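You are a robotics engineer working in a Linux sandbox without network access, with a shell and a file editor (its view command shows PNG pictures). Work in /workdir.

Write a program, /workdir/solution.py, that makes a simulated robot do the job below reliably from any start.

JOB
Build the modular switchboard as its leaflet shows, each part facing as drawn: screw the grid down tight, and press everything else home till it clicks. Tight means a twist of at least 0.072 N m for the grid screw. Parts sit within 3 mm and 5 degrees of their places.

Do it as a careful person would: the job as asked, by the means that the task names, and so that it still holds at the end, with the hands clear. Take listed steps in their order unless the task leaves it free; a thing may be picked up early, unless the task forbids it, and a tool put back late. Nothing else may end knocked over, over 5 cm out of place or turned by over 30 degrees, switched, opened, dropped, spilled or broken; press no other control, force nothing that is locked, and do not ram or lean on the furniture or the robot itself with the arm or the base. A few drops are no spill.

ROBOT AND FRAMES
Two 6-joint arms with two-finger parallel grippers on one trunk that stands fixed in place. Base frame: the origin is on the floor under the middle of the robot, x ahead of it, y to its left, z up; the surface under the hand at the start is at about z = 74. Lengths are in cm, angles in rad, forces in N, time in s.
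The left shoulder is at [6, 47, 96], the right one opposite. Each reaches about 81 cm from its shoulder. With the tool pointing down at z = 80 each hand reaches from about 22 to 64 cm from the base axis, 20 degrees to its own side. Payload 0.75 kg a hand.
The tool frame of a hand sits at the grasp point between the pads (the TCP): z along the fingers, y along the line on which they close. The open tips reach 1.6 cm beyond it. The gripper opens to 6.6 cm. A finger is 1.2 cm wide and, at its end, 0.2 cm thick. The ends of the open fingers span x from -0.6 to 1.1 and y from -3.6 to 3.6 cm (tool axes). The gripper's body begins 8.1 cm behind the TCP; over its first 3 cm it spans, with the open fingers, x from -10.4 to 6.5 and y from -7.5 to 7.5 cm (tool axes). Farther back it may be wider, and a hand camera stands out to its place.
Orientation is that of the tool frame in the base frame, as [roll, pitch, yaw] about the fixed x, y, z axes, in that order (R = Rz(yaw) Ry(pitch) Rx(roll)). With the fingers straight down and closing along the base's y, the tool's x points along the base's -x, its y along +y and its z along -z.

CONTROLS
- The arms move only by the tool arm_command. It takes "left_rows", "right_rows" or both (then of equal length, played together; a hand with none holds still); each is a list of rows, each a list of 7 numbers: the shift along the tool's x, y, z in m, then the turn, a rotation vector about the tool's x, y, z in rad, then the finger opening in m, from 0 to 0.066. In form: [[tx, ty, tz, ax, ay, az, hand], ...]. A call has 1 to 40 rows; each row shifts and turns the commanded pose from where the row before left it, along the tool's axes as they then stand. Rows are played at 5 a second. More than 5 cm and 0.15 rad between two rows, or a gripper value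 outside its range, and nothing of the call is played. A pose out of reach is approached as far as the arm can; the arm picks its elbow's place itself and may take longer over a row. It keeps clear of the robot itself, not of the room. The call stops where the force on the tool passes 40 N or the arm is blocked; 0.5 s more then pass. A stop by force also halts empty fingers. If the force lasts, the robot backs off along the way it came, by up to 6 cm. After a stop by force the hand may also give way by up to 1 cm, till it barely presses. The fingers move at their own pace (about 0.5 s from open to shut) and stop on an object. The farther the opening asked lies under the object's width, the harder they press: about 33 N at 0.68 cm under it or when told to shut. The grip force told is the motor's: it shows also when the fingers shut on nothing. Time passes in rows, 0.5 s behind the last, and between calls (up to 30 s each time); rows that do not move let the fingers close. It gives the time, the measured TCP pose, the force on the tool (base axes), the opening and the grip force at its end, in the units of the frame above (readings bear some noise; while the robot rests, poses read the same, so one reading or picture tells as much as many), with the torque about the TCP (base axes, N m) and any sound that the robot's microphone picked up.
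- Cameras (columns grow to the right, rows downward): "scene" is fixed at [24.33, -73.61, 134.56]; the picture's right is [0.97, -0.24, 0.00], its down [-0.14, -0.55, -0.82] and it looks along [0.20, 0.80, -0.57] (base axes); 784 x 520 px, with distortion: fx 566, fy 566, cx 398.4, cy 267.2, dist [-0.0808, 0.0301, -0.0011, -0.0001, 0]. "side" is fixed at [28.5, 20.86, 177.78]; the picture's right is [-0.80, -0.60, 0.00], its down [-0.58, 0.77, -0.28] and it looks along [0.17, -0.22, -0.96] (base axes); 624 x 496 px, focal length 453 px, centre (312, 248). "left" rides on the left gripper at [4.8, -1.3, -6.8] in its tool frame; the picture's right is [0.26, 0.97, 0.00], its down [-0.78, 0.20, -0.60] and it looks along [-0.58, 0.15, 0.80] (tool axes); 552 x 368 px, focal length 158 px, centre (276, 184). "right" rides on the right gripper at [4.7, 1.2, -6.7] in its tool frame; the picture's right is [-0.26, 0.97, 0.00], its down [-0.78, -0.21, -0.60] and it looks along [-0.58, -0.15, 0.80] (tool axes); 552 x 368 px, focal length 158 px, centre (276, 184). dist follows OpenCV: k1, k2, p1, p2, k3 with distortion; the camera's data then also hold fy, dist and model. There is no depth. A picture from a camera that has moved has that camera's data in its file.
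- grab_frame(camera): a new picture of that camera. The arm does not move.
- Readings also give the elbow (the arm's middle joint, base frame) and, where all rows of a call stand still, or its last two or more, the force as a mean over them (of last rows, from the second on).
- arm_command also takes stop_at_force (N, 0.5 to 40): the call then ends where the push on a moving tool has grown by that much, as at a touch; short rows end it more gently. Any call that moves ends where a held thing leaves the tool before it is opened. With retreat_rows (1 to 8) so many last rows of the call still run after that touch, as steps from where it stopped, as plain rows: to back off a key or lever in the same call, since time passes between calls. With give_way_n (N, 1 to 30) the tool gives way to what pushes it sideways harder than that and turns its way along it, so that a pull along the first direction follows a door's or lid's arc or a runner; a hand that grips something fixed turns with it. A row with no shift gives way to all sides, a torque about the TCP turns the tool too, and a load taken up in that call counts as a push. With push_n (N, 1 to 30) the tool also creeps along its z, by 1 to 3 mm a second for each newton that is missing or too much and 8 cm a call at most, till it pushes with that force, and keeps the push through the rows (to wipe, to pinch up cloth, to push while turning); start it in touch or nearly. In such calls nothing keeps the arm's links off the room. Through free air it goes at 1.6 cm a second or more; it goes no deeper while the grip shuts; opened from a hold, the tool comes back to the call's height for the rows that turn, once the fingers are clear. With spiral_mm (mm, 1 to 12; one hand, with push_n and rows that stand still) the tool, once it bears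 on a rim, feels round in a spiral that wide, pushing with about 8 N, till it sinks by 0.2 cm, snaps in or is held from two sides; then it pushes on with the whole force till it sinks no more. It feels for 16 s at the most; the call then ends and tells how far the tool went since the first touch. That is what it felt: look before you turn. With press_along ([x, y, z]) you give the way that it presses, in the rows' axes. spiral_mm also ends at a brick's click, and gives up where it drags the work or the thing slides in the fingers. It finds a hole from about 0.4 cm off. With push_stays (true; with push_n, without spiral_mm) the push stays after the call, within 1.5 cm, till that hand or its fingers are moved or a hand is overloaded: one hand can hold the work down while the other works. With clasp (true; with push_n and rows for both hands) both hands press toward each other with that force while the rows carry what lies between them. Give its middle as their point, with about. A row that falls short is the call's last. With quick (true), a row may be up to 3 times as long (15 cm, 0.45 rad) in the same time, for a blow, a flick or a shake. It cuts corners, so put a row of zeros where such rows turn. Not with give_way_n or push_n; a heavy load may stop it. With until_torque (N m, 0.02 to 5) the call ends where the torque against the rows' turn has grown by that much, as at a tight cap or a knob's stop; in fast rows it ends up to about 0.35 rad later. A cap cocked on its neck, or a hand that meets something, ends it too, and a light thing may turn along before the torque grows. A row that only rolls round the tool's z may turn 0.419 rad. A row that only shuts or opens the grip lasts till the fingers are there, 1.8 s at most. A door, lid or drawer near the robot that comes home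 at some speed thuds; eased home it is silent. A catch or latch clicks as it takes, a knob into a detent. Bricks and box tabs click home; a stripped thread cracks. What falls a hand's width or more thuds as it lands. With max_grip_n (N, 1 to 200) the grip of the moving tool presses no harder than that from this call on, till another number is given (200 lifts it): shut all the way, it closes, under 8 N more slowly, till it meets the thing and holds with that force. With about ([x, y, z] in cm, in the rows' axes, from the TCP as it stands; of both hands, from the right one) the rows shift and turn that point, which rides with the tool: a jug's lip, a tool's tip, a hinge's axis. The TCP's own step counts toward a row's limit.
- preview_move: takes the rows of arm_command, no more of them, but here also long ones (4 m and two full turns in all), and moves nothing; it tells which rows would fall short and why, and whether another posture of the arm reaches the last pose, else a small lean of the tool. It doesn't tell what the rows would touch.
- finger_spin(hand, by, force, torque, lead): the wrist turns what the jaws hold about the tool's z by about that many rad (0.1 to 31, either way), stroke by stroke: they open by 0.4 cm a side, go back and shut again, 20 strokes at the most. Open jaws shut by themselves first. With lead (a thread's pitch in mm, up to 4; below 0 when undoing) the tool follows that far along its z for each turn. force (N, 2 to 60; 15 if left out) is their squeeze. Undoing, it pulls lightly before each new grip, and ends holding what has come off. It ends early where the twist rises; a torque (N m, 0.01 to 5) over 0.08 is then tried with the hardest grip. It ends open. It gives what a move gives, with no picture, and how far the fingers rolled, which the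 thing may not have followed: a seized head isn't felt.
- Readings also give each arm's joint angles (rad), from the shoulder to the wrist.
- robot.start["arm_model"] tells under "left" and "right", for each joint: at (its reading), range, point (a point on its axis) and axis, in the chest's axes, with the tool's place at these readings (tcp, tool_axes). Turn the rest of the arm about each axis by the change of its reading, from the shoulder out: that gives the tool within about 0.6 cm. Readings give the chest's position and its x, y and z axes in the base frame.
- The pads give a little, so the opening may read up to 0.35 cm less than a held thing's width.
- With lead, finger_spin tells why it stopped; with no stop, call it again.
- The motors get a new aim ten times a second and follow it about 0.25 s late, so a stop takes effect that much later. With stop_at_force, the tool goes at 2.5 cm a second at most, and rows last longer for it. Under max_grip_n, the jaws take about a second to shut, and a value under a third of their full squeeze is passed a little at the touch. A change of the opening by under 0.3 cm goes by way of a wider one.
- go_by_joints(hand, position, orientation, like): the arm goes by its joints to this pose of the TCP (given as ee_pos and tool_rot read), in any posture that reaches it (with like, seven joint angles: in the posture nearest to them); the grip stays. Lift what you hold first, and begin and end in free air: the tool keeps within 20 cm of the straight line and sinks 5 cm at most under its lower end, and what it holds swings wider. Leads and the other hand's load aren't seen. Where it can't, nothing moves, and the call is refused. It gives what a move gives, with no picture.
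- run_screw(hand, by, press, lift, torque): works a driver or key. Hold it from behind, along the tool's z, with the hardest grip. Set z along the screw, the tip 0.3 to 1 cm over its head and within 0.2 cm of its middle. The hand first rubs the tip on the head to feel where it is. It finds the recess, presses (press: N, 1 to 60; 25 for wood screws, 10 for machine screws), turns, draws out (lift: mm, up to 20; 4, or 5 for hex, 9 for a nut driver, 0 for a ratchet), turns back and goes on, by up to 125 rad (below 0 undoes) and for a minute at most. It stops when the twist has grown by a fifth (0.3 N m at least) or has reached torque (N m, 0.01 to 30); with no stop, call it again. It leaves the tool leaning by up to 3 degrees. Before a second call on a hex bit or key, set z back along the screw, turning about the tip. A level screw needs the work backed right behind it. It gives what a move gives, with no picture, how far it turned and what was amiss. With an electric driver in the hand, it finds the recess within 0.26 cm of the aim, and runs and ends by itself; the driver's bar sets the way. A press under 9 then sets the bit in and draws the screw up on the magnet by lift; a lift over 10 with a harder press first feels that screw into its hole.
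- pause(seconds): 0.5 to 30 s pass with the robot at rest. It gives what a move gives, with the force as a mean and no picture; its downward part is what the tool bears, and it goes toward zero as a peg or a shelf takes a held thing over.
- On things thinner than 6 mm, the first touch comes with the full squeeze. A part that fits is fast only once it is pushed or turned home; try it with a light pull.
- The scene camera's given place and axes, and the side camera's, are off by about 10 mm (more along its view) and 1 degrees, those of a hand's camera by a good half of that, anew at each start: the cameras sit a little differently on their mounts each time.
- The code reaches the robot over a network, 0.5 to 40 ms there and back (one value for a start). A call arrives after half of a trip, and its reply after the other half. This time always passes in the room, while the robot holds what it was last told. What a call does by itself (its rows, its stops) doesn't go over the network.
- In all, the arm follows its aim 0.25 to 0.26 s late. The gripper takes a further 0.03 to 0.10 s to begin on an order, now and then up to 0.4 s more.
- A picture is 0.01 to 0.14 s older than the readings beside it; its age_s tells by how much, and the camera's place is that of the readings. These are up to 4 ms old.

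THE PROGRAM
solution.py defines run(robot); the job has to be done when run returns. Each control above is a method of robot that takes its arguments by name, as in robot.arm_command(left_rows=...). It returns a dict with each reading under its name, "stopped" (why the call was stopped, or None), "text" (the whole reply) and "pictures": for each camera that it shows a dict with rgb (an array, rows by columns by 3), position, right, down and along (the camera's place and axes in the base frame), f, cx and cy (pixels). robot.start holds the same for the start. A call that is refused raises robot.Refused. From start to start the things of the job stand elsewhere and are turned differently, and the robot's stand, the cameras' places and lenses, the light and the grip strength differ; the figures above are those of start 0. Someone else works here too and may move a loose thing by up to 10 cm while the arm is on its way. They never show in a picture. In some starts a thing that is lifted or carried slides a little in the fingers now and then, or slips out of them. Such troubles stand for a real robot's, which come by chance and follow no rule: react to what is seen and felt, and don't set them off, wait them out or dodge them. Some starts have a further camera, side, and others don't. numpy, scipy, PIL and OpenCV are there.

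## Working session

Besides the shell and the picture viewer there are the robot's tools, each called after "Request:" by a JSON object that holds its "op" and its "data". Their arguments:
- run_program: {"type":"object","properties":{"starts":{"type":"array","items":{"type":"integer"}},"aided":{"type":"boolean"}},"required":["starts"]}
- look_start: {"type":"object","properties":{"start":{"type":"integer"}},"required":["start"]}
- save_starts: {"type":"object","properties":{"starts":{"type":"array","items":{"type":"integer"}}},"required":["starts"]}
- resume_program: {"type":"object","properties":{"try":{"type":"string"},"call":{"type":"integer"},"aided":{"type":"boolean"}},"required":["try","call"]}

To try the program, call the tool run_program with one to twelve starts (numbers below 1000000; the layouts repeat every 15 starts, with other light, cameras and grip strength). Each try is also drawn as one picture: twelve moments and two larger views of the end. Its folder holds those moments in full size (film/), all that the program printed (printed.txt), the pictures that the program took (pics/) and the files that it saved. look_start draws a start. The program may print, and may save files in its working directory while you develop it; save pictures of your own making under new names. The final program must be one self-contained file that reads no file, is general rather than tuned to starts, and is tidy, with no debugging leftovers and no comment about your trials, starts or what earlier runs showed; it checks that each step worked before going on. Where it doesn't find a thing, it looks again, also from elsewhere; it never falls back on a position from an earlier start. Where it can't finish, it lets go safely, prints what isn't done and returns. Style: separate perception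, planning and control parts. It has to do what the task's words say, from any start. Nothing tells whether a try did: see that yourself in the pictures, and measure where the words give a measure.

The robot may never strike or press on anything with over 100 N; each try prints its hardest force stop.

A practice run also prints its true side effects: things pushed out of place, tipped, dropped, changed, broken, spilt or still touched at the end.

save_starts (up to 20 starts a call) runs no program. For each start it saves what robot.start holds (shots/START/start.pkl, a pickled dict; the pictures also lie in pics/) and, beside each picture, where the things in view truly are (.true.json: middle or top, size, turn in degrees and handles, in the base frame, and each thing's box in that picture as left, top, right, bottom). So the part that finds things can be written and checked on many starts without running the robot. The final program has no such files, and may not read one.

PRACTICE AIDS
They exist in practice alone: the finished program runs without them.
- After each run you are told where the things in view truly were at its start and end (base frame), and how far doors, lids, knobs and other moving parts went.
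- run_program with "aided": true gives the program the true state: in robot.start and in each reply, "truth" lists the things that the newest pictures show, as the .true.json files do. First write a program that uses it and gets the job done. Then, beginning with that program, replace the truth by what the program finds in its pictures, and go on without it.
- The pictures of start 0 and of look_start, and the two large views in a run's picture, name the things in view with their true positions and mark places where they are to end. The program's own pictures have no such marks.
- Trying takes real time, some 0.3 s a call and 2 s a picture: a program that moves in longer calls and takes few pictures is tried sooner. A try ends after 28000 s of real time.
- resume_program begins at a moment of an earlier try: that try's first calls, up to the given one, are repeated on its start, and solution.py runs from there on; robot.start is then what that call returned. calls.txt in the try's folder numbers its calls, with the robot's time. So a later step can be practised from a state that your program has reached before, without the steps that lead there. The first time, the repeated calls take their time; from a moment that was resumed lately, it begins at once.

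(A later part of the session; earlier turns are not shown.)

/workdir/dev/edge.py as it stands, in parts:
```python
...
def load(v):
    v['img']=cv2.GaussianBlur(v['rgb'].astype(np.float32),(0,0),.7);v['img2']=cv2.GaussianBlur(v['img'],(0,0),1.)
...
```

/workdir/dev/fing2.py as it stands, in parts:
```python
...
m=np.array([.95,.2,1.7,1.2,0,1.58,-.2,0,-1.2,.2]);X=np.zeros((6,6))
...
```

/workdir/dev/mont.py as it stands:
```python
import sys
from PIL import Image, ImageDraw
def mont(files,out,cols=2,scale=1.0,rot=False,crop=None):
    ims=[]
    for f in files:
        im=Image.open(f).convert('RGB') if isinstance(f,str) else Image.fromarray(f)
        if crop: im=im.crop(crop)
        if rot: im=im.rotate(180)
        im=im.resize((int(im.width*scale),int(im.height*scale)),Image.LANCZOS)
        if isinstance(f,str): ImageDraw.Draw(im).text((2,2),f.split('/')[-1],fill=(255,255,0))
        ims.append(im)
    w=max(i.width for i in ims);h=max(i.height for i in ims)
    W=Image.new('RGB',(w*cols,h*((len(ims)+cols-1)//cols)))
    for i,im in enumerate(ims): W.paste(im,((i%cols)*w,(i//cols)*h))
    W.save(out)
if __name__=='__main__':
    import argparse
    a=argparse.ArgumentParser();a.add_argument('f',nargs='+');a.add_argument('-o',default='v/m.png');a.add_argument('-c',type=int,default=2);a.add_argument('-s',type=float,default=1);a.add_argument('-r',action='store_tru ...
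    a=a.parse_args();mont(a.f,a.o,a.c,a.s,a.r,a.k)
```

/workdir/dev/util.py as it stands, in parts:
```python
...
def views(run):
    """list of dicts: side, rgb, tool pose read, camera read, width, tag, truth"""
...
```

View /workdir/start0/pics/000_scene.png

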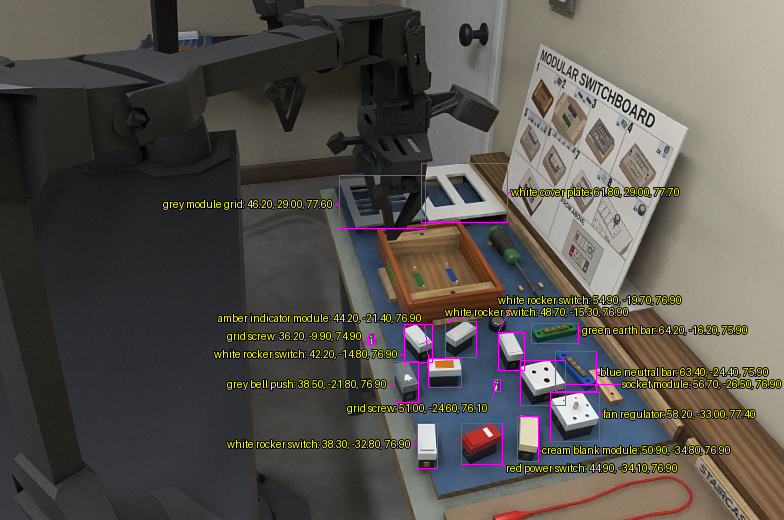

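```bash
cd /workdir && ls shots/0 shots/0/pics runs/005_start0 | head -40; cat shots/0/pics/*side*.true.json | head -c 6000; ls v | head -80
```

```text
runs/005_start0:
calls.txt
film
film.png
log.pkl
pics
printed.txt
say.txt
solution.py

shots/0:
pics
start.pkl

shots/0/pics:
000_left.json
000_left.png
000_left.true.json
000_right.json
000_right.png
000_right.true.json
000_scene.json
000_scene.png
000_scene.true.json
000_side.json
000_side.png
000_side.true.json
{"time_s": 0.0, "things": [{"name": "grey module grid", "centre": [46.2, 29.0, 77.6], "size": [20.5, 14.0, 0.5], "yaw": -90.0, "tilt": 0, "foot_top_z": [77.4, 77.9], "box": [169, 304, 280, 422]}, {"name": "blue neutral bar", "centre": [63.4, -24.4, 75.9], "size": [7.0, 1.8, 1.5], "yaw": 100.0, "tilt": 0, "foot_top_z": [75.2, 76.6], "box": [302, 133, 320, 160]}, {"name": "green earth bar", "centre": [64.2, -16.2, 75.9], "size": [7.0, 1.8, 1.5], "yaw": 2.0, "tilt": 0, "foot_top_z": [75.2, 76.6], "box": [275, 157, 302, 179]}, {"name": "grid screw", "centre": [36.2, -9.9, 74.9], "size": [0.9, 0.9, 1.8], "yaw": 55.0, "tilt": 0, "foot_top_z": [74.0, 75.8]}, {"name": "grid screw", "centre": [51.0, -24.6, 76.1], "size": [0.9, 0.9, 1.8], "yaw": -160.0, "tilt": 0, "foot_top_z": [75.2, 77.0]}, {"name": "amber indicator module", "centre": [44.2, -21.4, 76.9], "size": [2.2, 4.5, 3.5], "yaw": 79.0, "tilt": 0, "foot_top_z": [75.2, 78.7], "box": [358, 184, 377, 206]}, {"name": "white rocker switch", "centre": [48.7, -15.3, 76.9], "size": [2.2, 4.5, 3.5], "yaw": -62.0, "tilt": 0, "foot_top_z": [75.2, 78.7], "box": [327, 196, 347, 211]}, {"name": "white rocker switch", "centre": [42.2, -14.8, 76.9], "size": [2.2, 4.5, 3.5], "yaw": -164.0, "tilt": 0, "foot_top_z": [75.2, 78.7], "box": [350, 208, 366, 231]}, {"name": "white rocker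 switch", "centre": [38.3, -32.8, 76.9], "size": [2.2, 4.5, 3.5], "yaw": 166.0, "tilt": 0, "foot_top_z": [75.2, 78.7]}, {"name": "fan regulator", "centre": [58.2, -33.0, 77.4], "size": [4.5, 4.5, 4.5], "yaw": -90.0, "tilt": 0, "foot_top_z": [75.2, 79.7], "box": [336, 116, 361, 144]}, {"name": "red power switch", "centre": [44.9, -34.1, 76.9], "size": [2.2, 4.5, 3.5], "yaw": 104.0, "tilt": 0, "foot_top_z": [75.2, 78.7], "box": [384, 146, 405, 162]}, {"name": "socket module", "centre": [56.7, -26.5, 76.9], "size": [4.5, 4.5, 3.5], "yaw": -178.0, "tilt": 0, "foot_top_z": [75.2, 78.7], "box": [325, 138, 350, 165]}, {"name": "cream blank module", "centre": [50.9, -34.8, 76.9], "size": [2.2, 4.5, 3.5], "yaw": 155.0, "tilt": 0, "foot_top_z": [75.2, 78.7], "box": [366, 131, 387, 151]}, {"name": "white rocker switch", "centre": [54.9, -19.7, 76.9], "size": [2.2, 4.5, 3.5], "yaw": -4.0, "tilt": 0, "foot_top_z": [75.2, 78.7], "box": [318, 165, 337, 187]}, {"name": "grey bell push", "centre": [38.5, -21.8, 76.9], "size": [2.2, 4.5, 3.5], "yaw": 4.0, "tilt": 0, "foot_top_z": [75.2, 78.7], "box": [379, 195, 397, 218]}, {"name": "white cover plate", "centre": [61.8, 29.0, 77.7], "size": [23.2, 16.4, 0.7], "yaw": -90.0, "tilt": 0, "foot_top_z": [77.4, 78.1], "box": [107, 255, 233, 384]}]}m.png
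m2.png
sc0.png
sc1.png
sc2.png
sc3.png
```

```bash
cd /workdir && ls runs/004_start0/pics runs/004_start5/pics | head -80; cat runs/004_start0/printed.txt | head -30; python3 - <<'E'
import json,glob
for s in range(15):
    T={}
    for f in sorted(glob.glob(f'shots/{s}/pics/*.true.json')):
        for t in json.load(open(f))['things']:
            T[(t['name'],tuple(t['centre']))]=t
    print(s,len(T),[(k[0][:14],k[1]) for k in T if 'screw' in k[0] or 'knob' in k[0] or 'box' in k[0]])
E
```

```text
runs/004_start0/pics:
000_left.json
000_left.png
000_right.json
000_right.png
000_scene.json
000_scene.png
000_side.json
000_side.png
005_left.json
005_left.png
008_left.json
008_left.png
010_left.json
010_left.png
012_left.json
012_left.png
014_left.json
014_left.png
017_left.json
017_left.png
019_left.json
019_left.png
023_right.json
023_right.png
025_right.json
025_right.png
027_right.json
027_right.png
029_right.json
029_right.png
032_right.json
032_right.png
034_right.json
034_right.png
036_right.json
036_right.png
039_right.json
039_right.png
041_right.json
041_right.png
043_right.json
043_right.png
045_right.json
045_right.png
049_left.json
049_left.png
051_left.json
051_left.png
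054_left.json
054_left.png
056_left.json
056_left.png

runs/004_start5/pics:
000_left.json
000_left.png
000_right.json
000_right.png
000_scene.json
000_scene.png
000_side.json
000_side.png
005_left.json
005_left.png
008_left.json
008_left.png
010_left.json
010_left.png
012_left.json
012_left.png
014_left.json
014_left.png
017_left.json
017_left.png
019_left.json
019_left.png
023_right.json
023_right.png
025_right.json
[ 27.97   7.05 106.29] [ 28.     7.06 106.25] [ 1.07  0.36  1.06 -0.    1.73  1.06] [1.07 0.36 0.   1.06 0.   1.73 1.06]
[ 36.73 -19.83 103.09] [ 36.7  -19.83 103.05] [ 0.72  0.18  1.43 -0.    1.54  0.72] [0.72 0.18 0.   1.43 0.   1.54 0.72]
every row is in reach dict_keys(['stopped', 'text', 'every row is in reach', 'truth', 'pictures'])
right hand would fall short: row 1 (row 1: the arm is stretched; short by 34.2 cm and 0.0 rad; no clear posture reaches the last pose from here) dict_keys(['stopped', 'text', 'right hand would fall short', 'truth', 'pictures'])
left go t 3.1 cmd [ 45.  40. 115.] err [ 0.03  0.14 -0.39] [-0.61  0.91  0.43] F [ 4.9 -1.6  2.3] w 6.59 q [ 0.31 -0.44  0.    2.07 -0.58  0.52  0.68] None [] 1.4s
left finger t 4.3 cmd [ 45.  40. 115.] err [ 0.03  0.13 -0.39] [-0.55  0.85  0.36] F [ 4.1 -0.8  2.1] w 6.59 q [ 0.31 -0.44  0.    2.07 -0.58  0.52  0.68] None [] 0.5s
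  look 0.5s
left finger t 5.6 cmd [ 45.  40. 115.] err [ 0.04  0.1  -0.37] [-0.65  0.62 -0.07] F [ 4.  -1.8  2.1] w 4.99 q [ 0.31 -0.45  0.    2.08 -0.57  0.51  0.66] None [] 0.6s
  look 0.7s
left finger t 6.7 cmd [ 45.  40. 115.] err [ 0.05  0.09 -0.34] [-0.7   0.45 -0.06] F [ 4.4 -1.6  2.2] w 3.49 q [ 0.31 -0.45  0.    2.08 -0.57  0.51  0.66] None [] 0.5s
  look 0.4s
left finger t 8.0 cmd [ 45.  40. 115.] err [ 0.03  0.09 -0.39] [-0.71  0.62 -0.17] F [ 3.  -1.  -0.8] w 1.98 q [ 0.31 -0.45  0.    2.08 -0.56  0.51  0.66] None [] 0.8s
  look 0.4s
left finger t 9.3 cmd [ 45.  40. 115.] err [ 0.04  0.07 -0.38] [-0.78  0.51 -0.21] F [ 4.1 -1.6  2.7] w 0.8 q [ 0.3  -0.45  0.    2.08 -0.56  0.51  0.66] None [] 0.6s
  look 0.4s
left finger t 10.6 cmd [ 45.  40. 115.] err [-0.02  0.23 -0.45] [-0.71  0.73  0.46] F [ 2.1  0.7 -0.7] w 0.0 q [ 0.31 -0.45  0.    2.08 -0.57  0.52  0.67] None [] 0.6s
  look 0.7s
left finger t 12.2 cmd [ 45.  40. 115.] err [-0.01  0.2  -0.37] [-0.73  0.51  0.18] F [2.2 0.3 0.6] w 6.59 q [ 0.31 -0.45  0.    2.08 -0.57  0.51  0.67] None [] 0.9s
  look 0.4s
right go t 14.8 cmd [ 45. -40. 115.] err [ 0.02  0.04 -0.21] [ 0.74  0.73 -0.41] F [4.5 2.2 1.5] w 6.59 q [ 0.32 -0.44  0.    2.07 -0.58  0.53  0.68] None [] 1.1s
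right finger t 15.9 cmd [ 45. -40. 115.] err [ 0.05  0.04 -0.25] [ 0.6   0.51 -0.14] F [4.1 1.6 3.8] w 6.59 q [ 0.32 -0.45  0.    2.07 -0.59  0.52  0.68] None [] 0.5s
  look 1.1s
right finger t 17.2 cmd [ 45. -40. 115.] err [-0.01 -0.07 -0.2 ] [ 0.36  0.23 -0.31] F [4.3 1.1 1.9] w 4.99 q [ 0.32 -0.45  0.    2.08 -0.6   0.52  0.69] None [] 0.8s
  look 0.5s
right finger t 18.6 cmd [ 45. -40. 115.] err [-0.03 -0.04 -0.28] [0.33 0.4  0.15] F [2.9 1.3 1.2] w 3.49 q [ 0.31 -0.45  0.    2.08 -0.58  0.52  0.67] None [] 0.7s
  look 0.5s
right finger t 19.9 cmd [ 45. -40. 115.] err [-0.03 -0.04 -0.28] [0.33 0.4  0.15] F [ 2.6  0.1 -0.5] w 1.98 q [ 0.31 -0.45  0.    2.08 -0.58  0.52  0.67] None [] 0.6s
  look 0.4s
right finger t 21.0 cmd [ 45. -40. 115.] err [-0.04 -0.05 -0.27] [0.33 0.4  0.03] F [ 1.5  0.7 -0.6] w 0.8 q [ 0.31 -0.45  0.    2.08 -0.58  0.52  0.67] None [] 0.6s
  look 0.7s
0 16 [('grid screw', (36.2, -9.9, 74.9)), ('grid screw', (51.0, -24.6, 76.1))]
1 16 [('grid screw', (46.6, -26.8, 76.1)), ('grid screw', (54.9, -10.8, 76.1))]
2 16 [('grid screw', (55.9, -4.9, 76.1)), ('grid screw', (51.7, -27.5, 76.1))]
3 16 [('grid screw', (44.7, -27.7, 76.1)), ('grid screw', (61.9, -38.3, 76.1))]
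4 16 [('grid screw', (58.1, -32.1, 76.1)), ('grid screw', (52.5, -17.4, 76.1))]
5 16 [('grid screw', (56.4, -7.3, 76.1)), ('grid screw', (53.4, -22.3, 76.1))]
6 16 [('black regulato', (55.7, -39.5, 75.9)), ('wooden wall bo', (40.2, -3.0, 77.7))]
7 16 [('grid screw', (53.5, -14.5, 76.1)), ('black regulato', (42.5, -19.4, 75.9))]
8 16 [('grid screw', (65.4, -12.8, 76.1)), ('grid screw', (68.4, -27.6, 76.1))]
9 16 [('grid screw', (44.4, -13.5, 76.1)), ('grid screw', (57.1, -28.6, 76.1))]
10 16 [('black regulato', (53.6, -17.0, 75.9)), ('wooden wall bo', (40.2, -3.0, 77.7))]
11 16 [('black regulato', (50.5, 0.0, 75.9))]
12 16 [('grid screw', (38.6, -28.3, 76.1)), ('black regulato', (55.7, -24.5, 75.9))]
13 16 [('grid screw', (37.8, -25.2, 76.1)), ('black regulato', (36.1, -29.3, 75.9))]
14 16 [('grid screw', (56.5, -5.6, 76.1)), ('grid screw', (39.4, -29.3, 76.1))]
```

```bash
cd /workdir && python3 dev/mont.py runs/004_start0/pics/0{39,41,43,45}_right.png runs/004_start0/pics/0{49,51,54,56}_left.png -o v/m.png -c 3 -s 1 -r; python3 dev/mont.py shots/{6,10,11,7}/pics/000_scene.png -o v/m2.png -c 2
```

```text
(no output)
```

View /workdir/v/m.png

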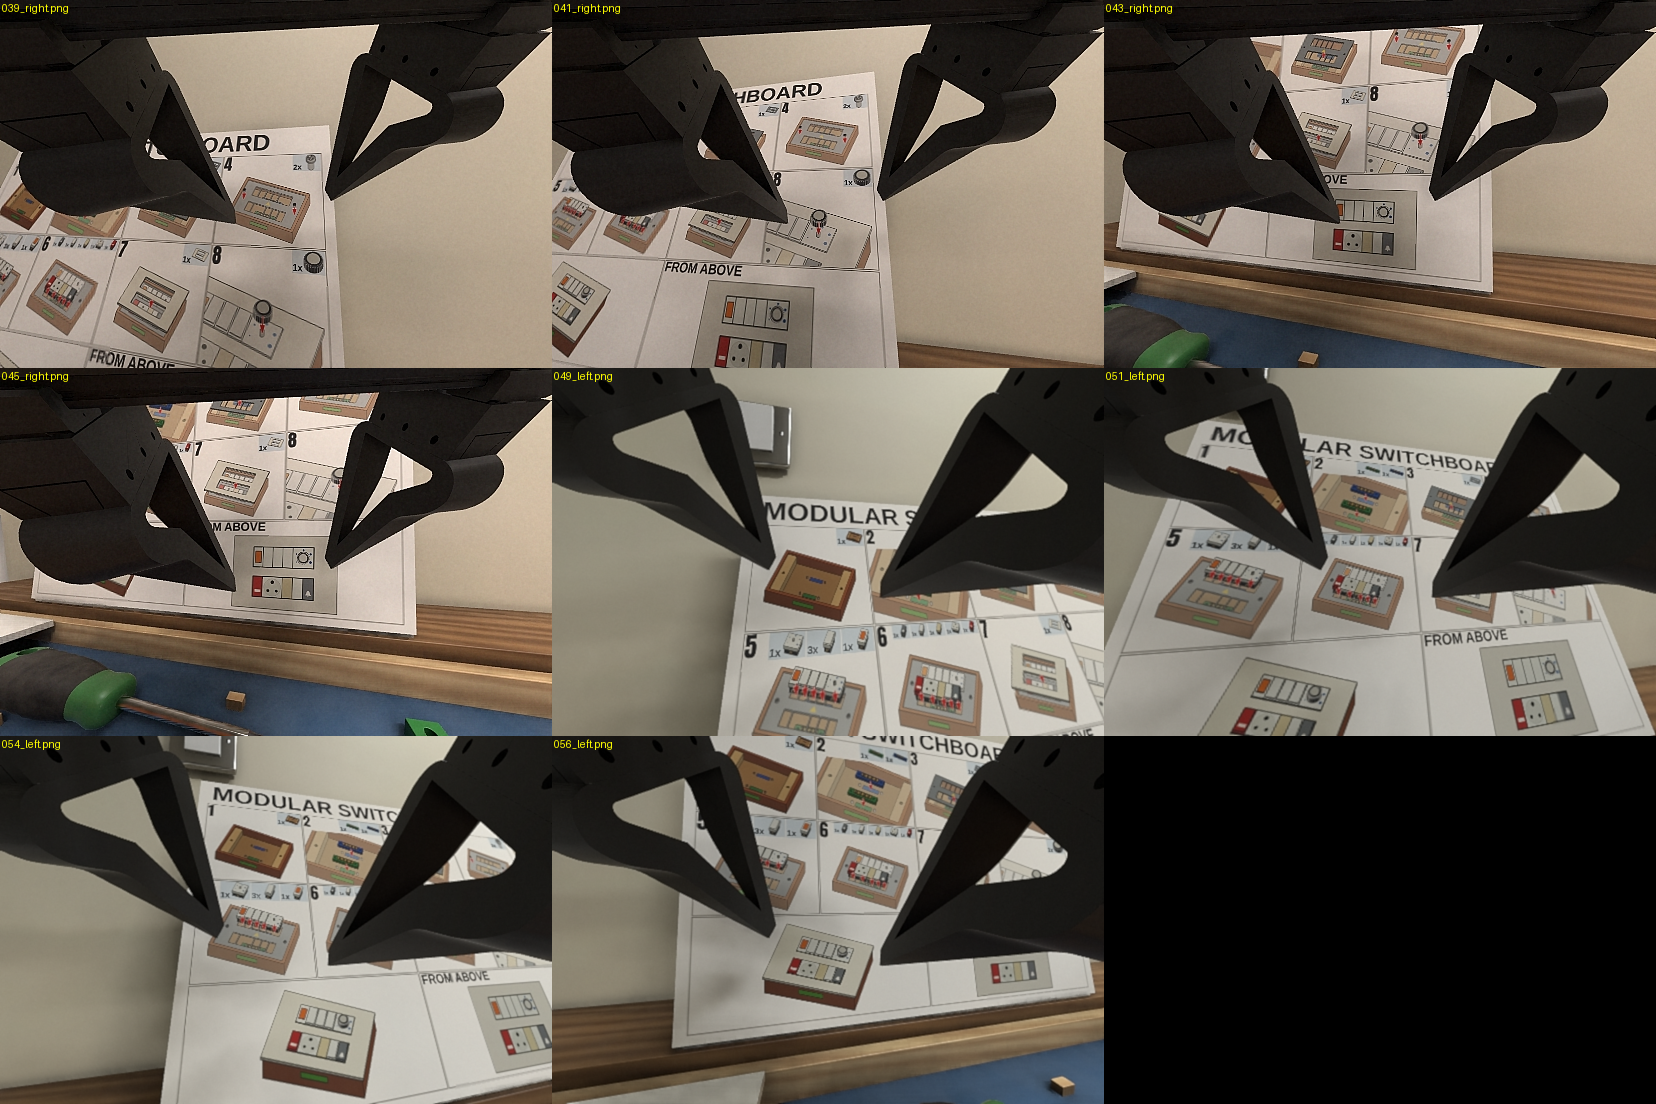

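View /workdir/v/m2.png

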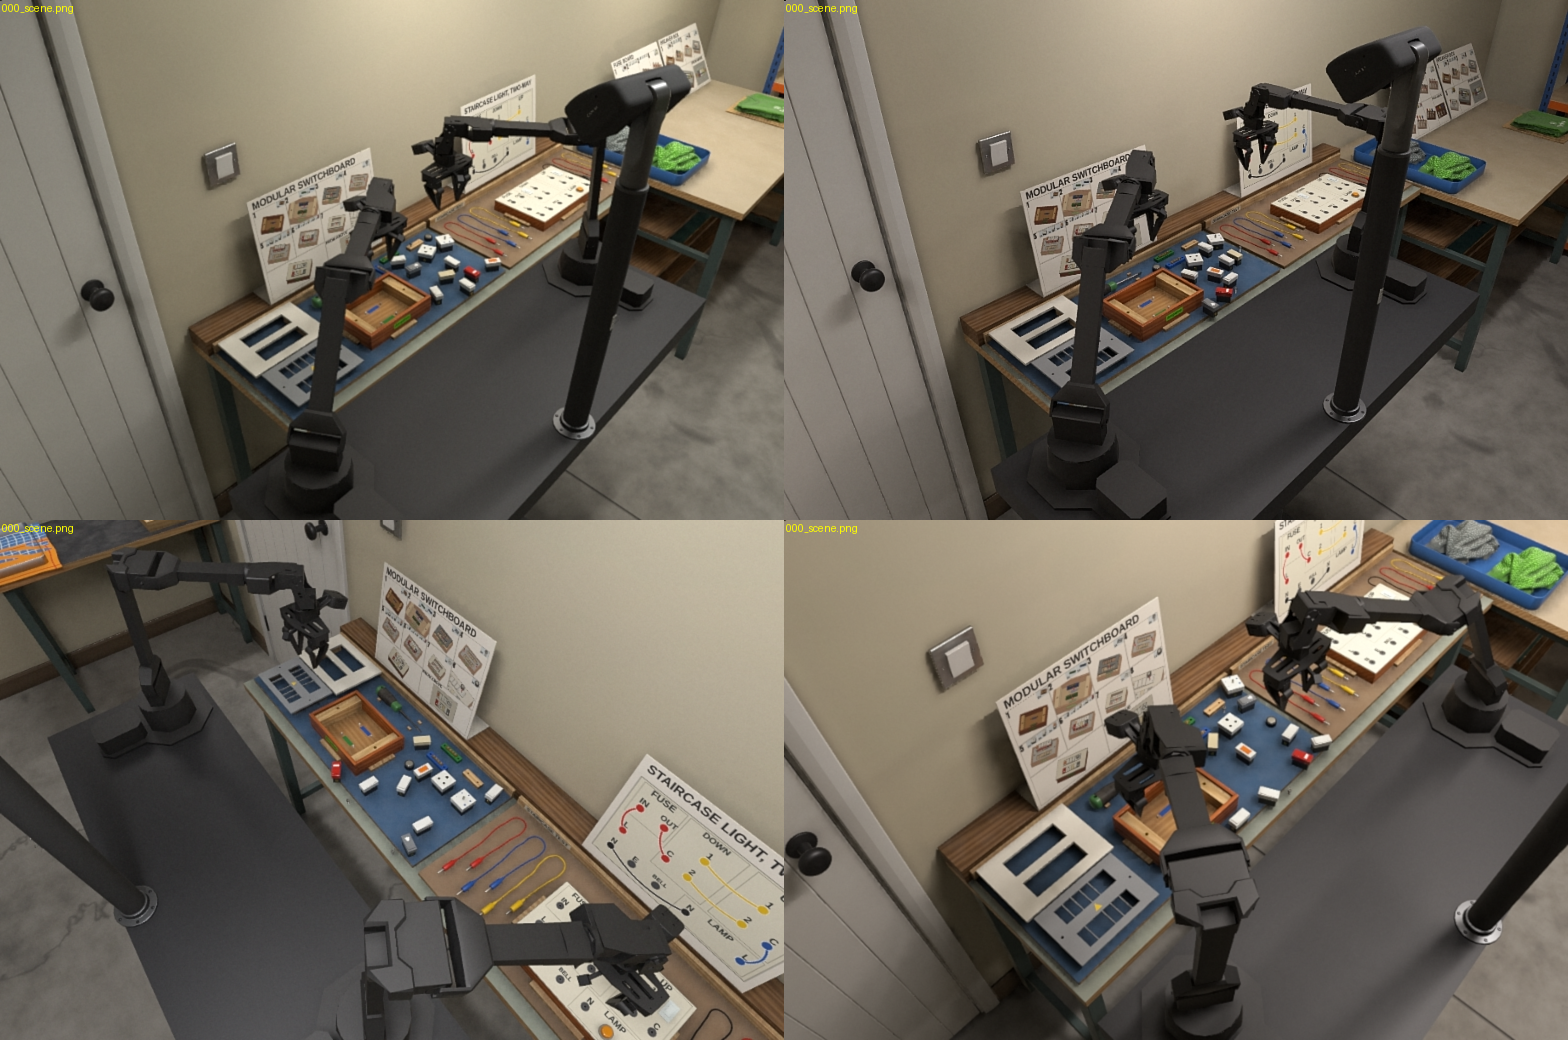

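```bash
cd /workdir && python3 - <<'E'
import pickle,numpy as np
s=pickle.load(open('shots/3/start.pkl','rb'))
print({k:v for k,v in s['pictures']['left'].items() if k!='rgb'})
print({k:v for k,v in s.items() if k not in('pictures','text','arm_model')})
for i in range(20):
    s=pickle.load(open(f'shots/{i}/start.pkl','rb'))
    print(i,s['left_ee_pos'],s['right_ee_pos'],s['left_tool_rot'][2],s['right_tool_rot'][2],s['pictures']['left']['f'],s['pictures']['right']['f'],s['pictures']['left']['cx'])
L=pickle.load(open('runs/005_start1/log.pkl','rb'))
for t,r in L:
    if t=='look':
        print({k:v for k,v in list(r['pictures'].values())[0].items() if k!='rgb'});break
E
```

```text
{'position': array([ 28.45,  10.56, 107.55]), 'right': array([-0.252 ,  0.9676,  0.0148]), 'down': array([0.7822, 0.1947, 0.5917]), 'along': array([ 0.5697,  0.1607, -0.806 ]), 'f': 157.9, 'cx': 276.0, 'cy': 184.0, 'age_s': 0.098}
{'stopped': None, 'clock': 0.0, 'left_ee_pos': [33.24, 11.94, 100.64], 'left_tool_rot': [3.128, -0.01, 3.138], 'left_contact_force': [-0.1, 0.1, -0.9], 'left_ft_torque': [0.0, 0.03, 0.0], 'left_width': 6.59, 'left_grip_force': 0.0, 'left_joint angles': [0.911, 0.311, 0.0, 1.332, 0.0, 1.517, 0.906], 'left_elbow': [15.11, 35.3, 122.8], 'right_ee_pos': [36.52, -20.2, 104.1], 'right_tool_rot': [-3.131, -0.012, -3.138], 'right_contact_force': [-0.3, 0.0, -0.5], 'right_ft_torque': [0.04, 0.0, -0.01], 'right_width': 6.59, 'right_grip_force': 0.1, 'right_joint angles': [0.721, 0.171, 0.0, 1.415, 0.0, 1.571, 0.716], 'right_elbow': [14.2, -39.79, 124.59], 'chest position': [0.0, 0.01, 96.02], 'chest axes': [[1.0, 0.0, 0.0], [0.0, 1.0, 0.0], [0.0, 0.0, 1.0]]}
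0 [28.0, 7.06, 106.25] [36.7, -19.83, 103.05] 3.138 -3.138 157.9 157.9 276.0
1 [33.71, 10.43, 104.02] [35.51, -26.68, 109.21] 3.137 -3.14 157.9 157.9 276.0
2 [36.27, 20.65, 104.63] [31.71, -15.59, 105.34] 3.14 -3.138 157.9 157.9 276.0
3 [33.24, 11.94, 100.64] [36.52, -20.2, 104.1] 3.138 -3.138 157.9 157.9 276.0
4 [33.61, 10.61, 102.81] [39.09, -20.97, 102.45] 3.136 -3.138 157.9 157.9 276.0
5 [33.72, 10.44, 104.02] [26.53, -11.3, 107.55] 3.14 -3.138 157.9 157.9 276.0
6 [35.08, 2.73, 99.49] [35.15, -22.56, 105.65] 3.137 -3.138 157.9 157.9 276.0
7 [32.97, 29.72, 101.67] [28.75, -3.13, 106.33] 3.14 -3.136 157.9 157.9 276.0
8 [34.22, 8.39, 97.43] [38.17, -16.64, 97.47] 3.136 -3.14 157.9 157.9 276.0
9 [37.65, 17.94, 100.85] [32.54, -13.58, 102.86] 3.138 -3.137 157.9 157.9 276.0
10 [34.74, 5.58, 103.53] [39.79, -42.38, 106.45] 3.136 -3.142 157.9 157.9 276.0
11 [38.82, 25.42, 101.35] [37.18, -65.22, 96.66] 3.14 3.14 157.9 157.9 276.0
12 [30.4, 18.17, 110.11] [34.43, -7.31, 97.46] 3.14 -3.136 157.9 157.9 276.0
13 [33.24, 11.79, 102.44] [31.7, -15.38, 103.08] 3.138 -3.138 157.9 157.9 276.0
14 [26.25, 12.18, 108.35] [27.25, -9.6, 105.82] 3.14 -3.136 157.9 157.9 276.0
15 [39.49, 13.22, 97.5] [35.84, -21.33, 100.58] 3.136 -3.138 157.9 157.9 276.0
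16 [27.31, 9.44, 105.56] [30.67, -17.61, 109.08] 3.138 -3.138 157.9 157.9 276.0
17 [27.17, 9.79, 106.2] [31.74, -15.52, 103.74] 3.138 -3.138 157.9 157.9 276.0
18 [34.5, 7.32, 103.36] [37.2, -18.84, 100.21] 3.138 -3.138 157.9 157.9 276.0
19 [33.56, 10.64, 99.84] [31.21, -16.49, 107.78] 3.136 -3.138 157.9 157.9 276.0
{'position': array([ 26.84,  38.6 , 112.52]), 'right': array([-0.1613,  0.9643, -0.2102]), 'down': array([0.0138, 0.2152, 0.9765]), 'along': array([ 0.9868,  0.1546, -0.048 ]), 'f': 157.9, 'cx': 276.0, 'cy': 184.0, 'age_s': 0.039}
```

```bash
cd /workdir && cat dev/fing.py dev/fing2.py; python3 - <<'E'
from dev.util import *
from dev.mont import mont
V=[v for v in views('005_start1') if v['tag']=='finger' and v['side']=='right']
print([(v['w'],v['p'],v['q']) for v in V])
mont([v['rgb'] for v in V],'v/m.png',2,1.4)
E
```

```text
from dev.ba2 import *
from dev.mont import mont
D,V=pickle.load(open('dev/ba2.pkl','rb'))
cams=[]
for run,B in RUNS:
    W=views(run)
    for s in('left','right'):
        A=[v for v in V if v['run']==run and v['side']==s];x=fitkin(A)
        c=np.mean([v['R'].T@(v['cp']-v['p']) for v in A],0);R=Rot.from_matrix([v['R'].T@v['cR'] for v in A]).mean().as_matrix()
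        print(run,s,c,c+x[6:9])
        cams.append(dict(c=c+x[6:9],R=Rot.from_rotvec(x[9:12]).as_matrix()@R,V=[v for v in W if v['tag']=='finger' and v['side']==s][:3]))
pickle.dump(cams,open('dev/fing.pkl','wb'))
ims=[]
for c in cams:
    for v in c['V'][::2]:
        for sg in(-1,1):
            # project onto the finger's inner plane
            zs=np.arange(-7,2.5,.03);xs=np.arange(4,-3,-.03)
            P=np.stack(np.broadcast_arrays(xs[:,None],sg*v['w']/2,zs[None]),-1);uv=pj(P,c['c'],c['R'])[0].astype(np.float32)
            im=cv2.remap((255*(v['rgb']/255.)**.5).astype(np.uint8),uv[...,0],uv[...,1],cv2.INTER_CUBIC)
            for z in range(-6,3):
                for x in range(-2,4): cv2.circle(im,(int((z+7)/.03),int((4-x)/.03)),2 if x==0==z else 1,(0,255,255),-1)
            if v['w']>6: ims.append(im)
mont(ims,'v/m.png',4)
from dev.edge import *
from dev.mont import mont
cams=pickle.load(open('dev/fing.pkl','rb'))
def segs(m,w):
    S=np.array([[[m[0],m[1],1.2],[m[2],m[3],-2]],[[.7,m[4],m[5]],[0.05,m[4],m[5]]],[[m[6],m[7],1.2],[m[8],m[9],-4.5]]])
    S[...,1]+=w/2;return np.r_[S,S*[1,-1,1]]
m=np.array([.95,.2,1.7,1.2,0,1.58,-.2,0,-1.2,.2]);X=np.zeros((6,6))
NP=[14,2,22]*2
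idx=np.concatenate([[i]*n for i,n in enumerate(NP)]);tt=np.concatenate([(np.arange(n)+.5)/n for n in NP])[:,None]
def pts(m,w): S=segs(m,w);return S[idx,0]*(1-tt)+S[idx,1]*tt,S[idx,1]-S[idx,0]
def cam(i,X): return cams[i]['c']+X[i,:3],Rot.from_rotvec(X[i,3:]).as_matrix()@cams[i]['R']
for rng in (12,8,4,3,2):
    O=[]
    for i,c in enumerate(cams):
        for v in c['V']:
            load(v);P,d=pts(m,v['w']);uv=pj(P,*cam(i,X))[0];tn=pj(P+d*1e-3,*cam(i,X))[0]-uv;tn/=np.linalg.norm(tn,axis=1)[:,None]
            mm,nr,g=measure(v['img'],uv,tn,rng)
            vis=(idx%3==0)|(np.sign(P[:,1])*(P[:,1]-c['c'][1])>.9)
            O.append((i,v['w'],mm,nr,(g>25)&vis))
    def res(x):
        m=x[:10];X=x[10:].reshape(6,6)
        return np.concatenate([((mm-pj(pts(m,w)[0],*cam(i,X))[0])*nr).sum(1)[ok] for i,w,mm,nr,ok in O]+[(X/[.06,.06,.1,.002,.002,.002]).ravel()])
    s=least_squares(res,np.r_[m,X.ravel()],loss='cauchy',f_scale=max(.5,rng/4));m=s.x[:10];X=s.x[10:].reshape(6,6)
    print(np.median(abs(s.fun)))
np.set_printoptions(precision=3);print(m);print(X*[1,1,1,57,57,57])
ims=[]
for i in (1,2,5):
  for v in cams[i]['V'][::2]:
    v['mask']=np.zeros((368,552),bool);ims.append(draw(v,segs(m,v['w']),[],*cam(i,X),1.5)[150:])
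mont(ims,'v/m.png')
[(6.59, array([ 35.31, -40.01, 112.11]), array([ 0.47, -0.69,  2.21, -0.48,  0.84,  0.64])), (4.51, array([ 35.34, -40.03, 112.11]), array([ 0.46, -0.69,  2.21, -0.48,  0.84,  0.64])), (2.19, array([ 35.31, -40.14, 112.14]), array([ 0.46, -0.7 ,  2.21, -0.49,  0.84,  0.64])), (0.0, array([ 35.29, -40.15, 112.11]), array([ 0.46, -0.7 ,  2.21, -0.48,  0.84,  0.64])), (6.59, array([ 35.28, -40.16, 112.09]), array([ 0.46, -0.7 ,  2.21, -0.49,  0.84,  0.65]))]
```

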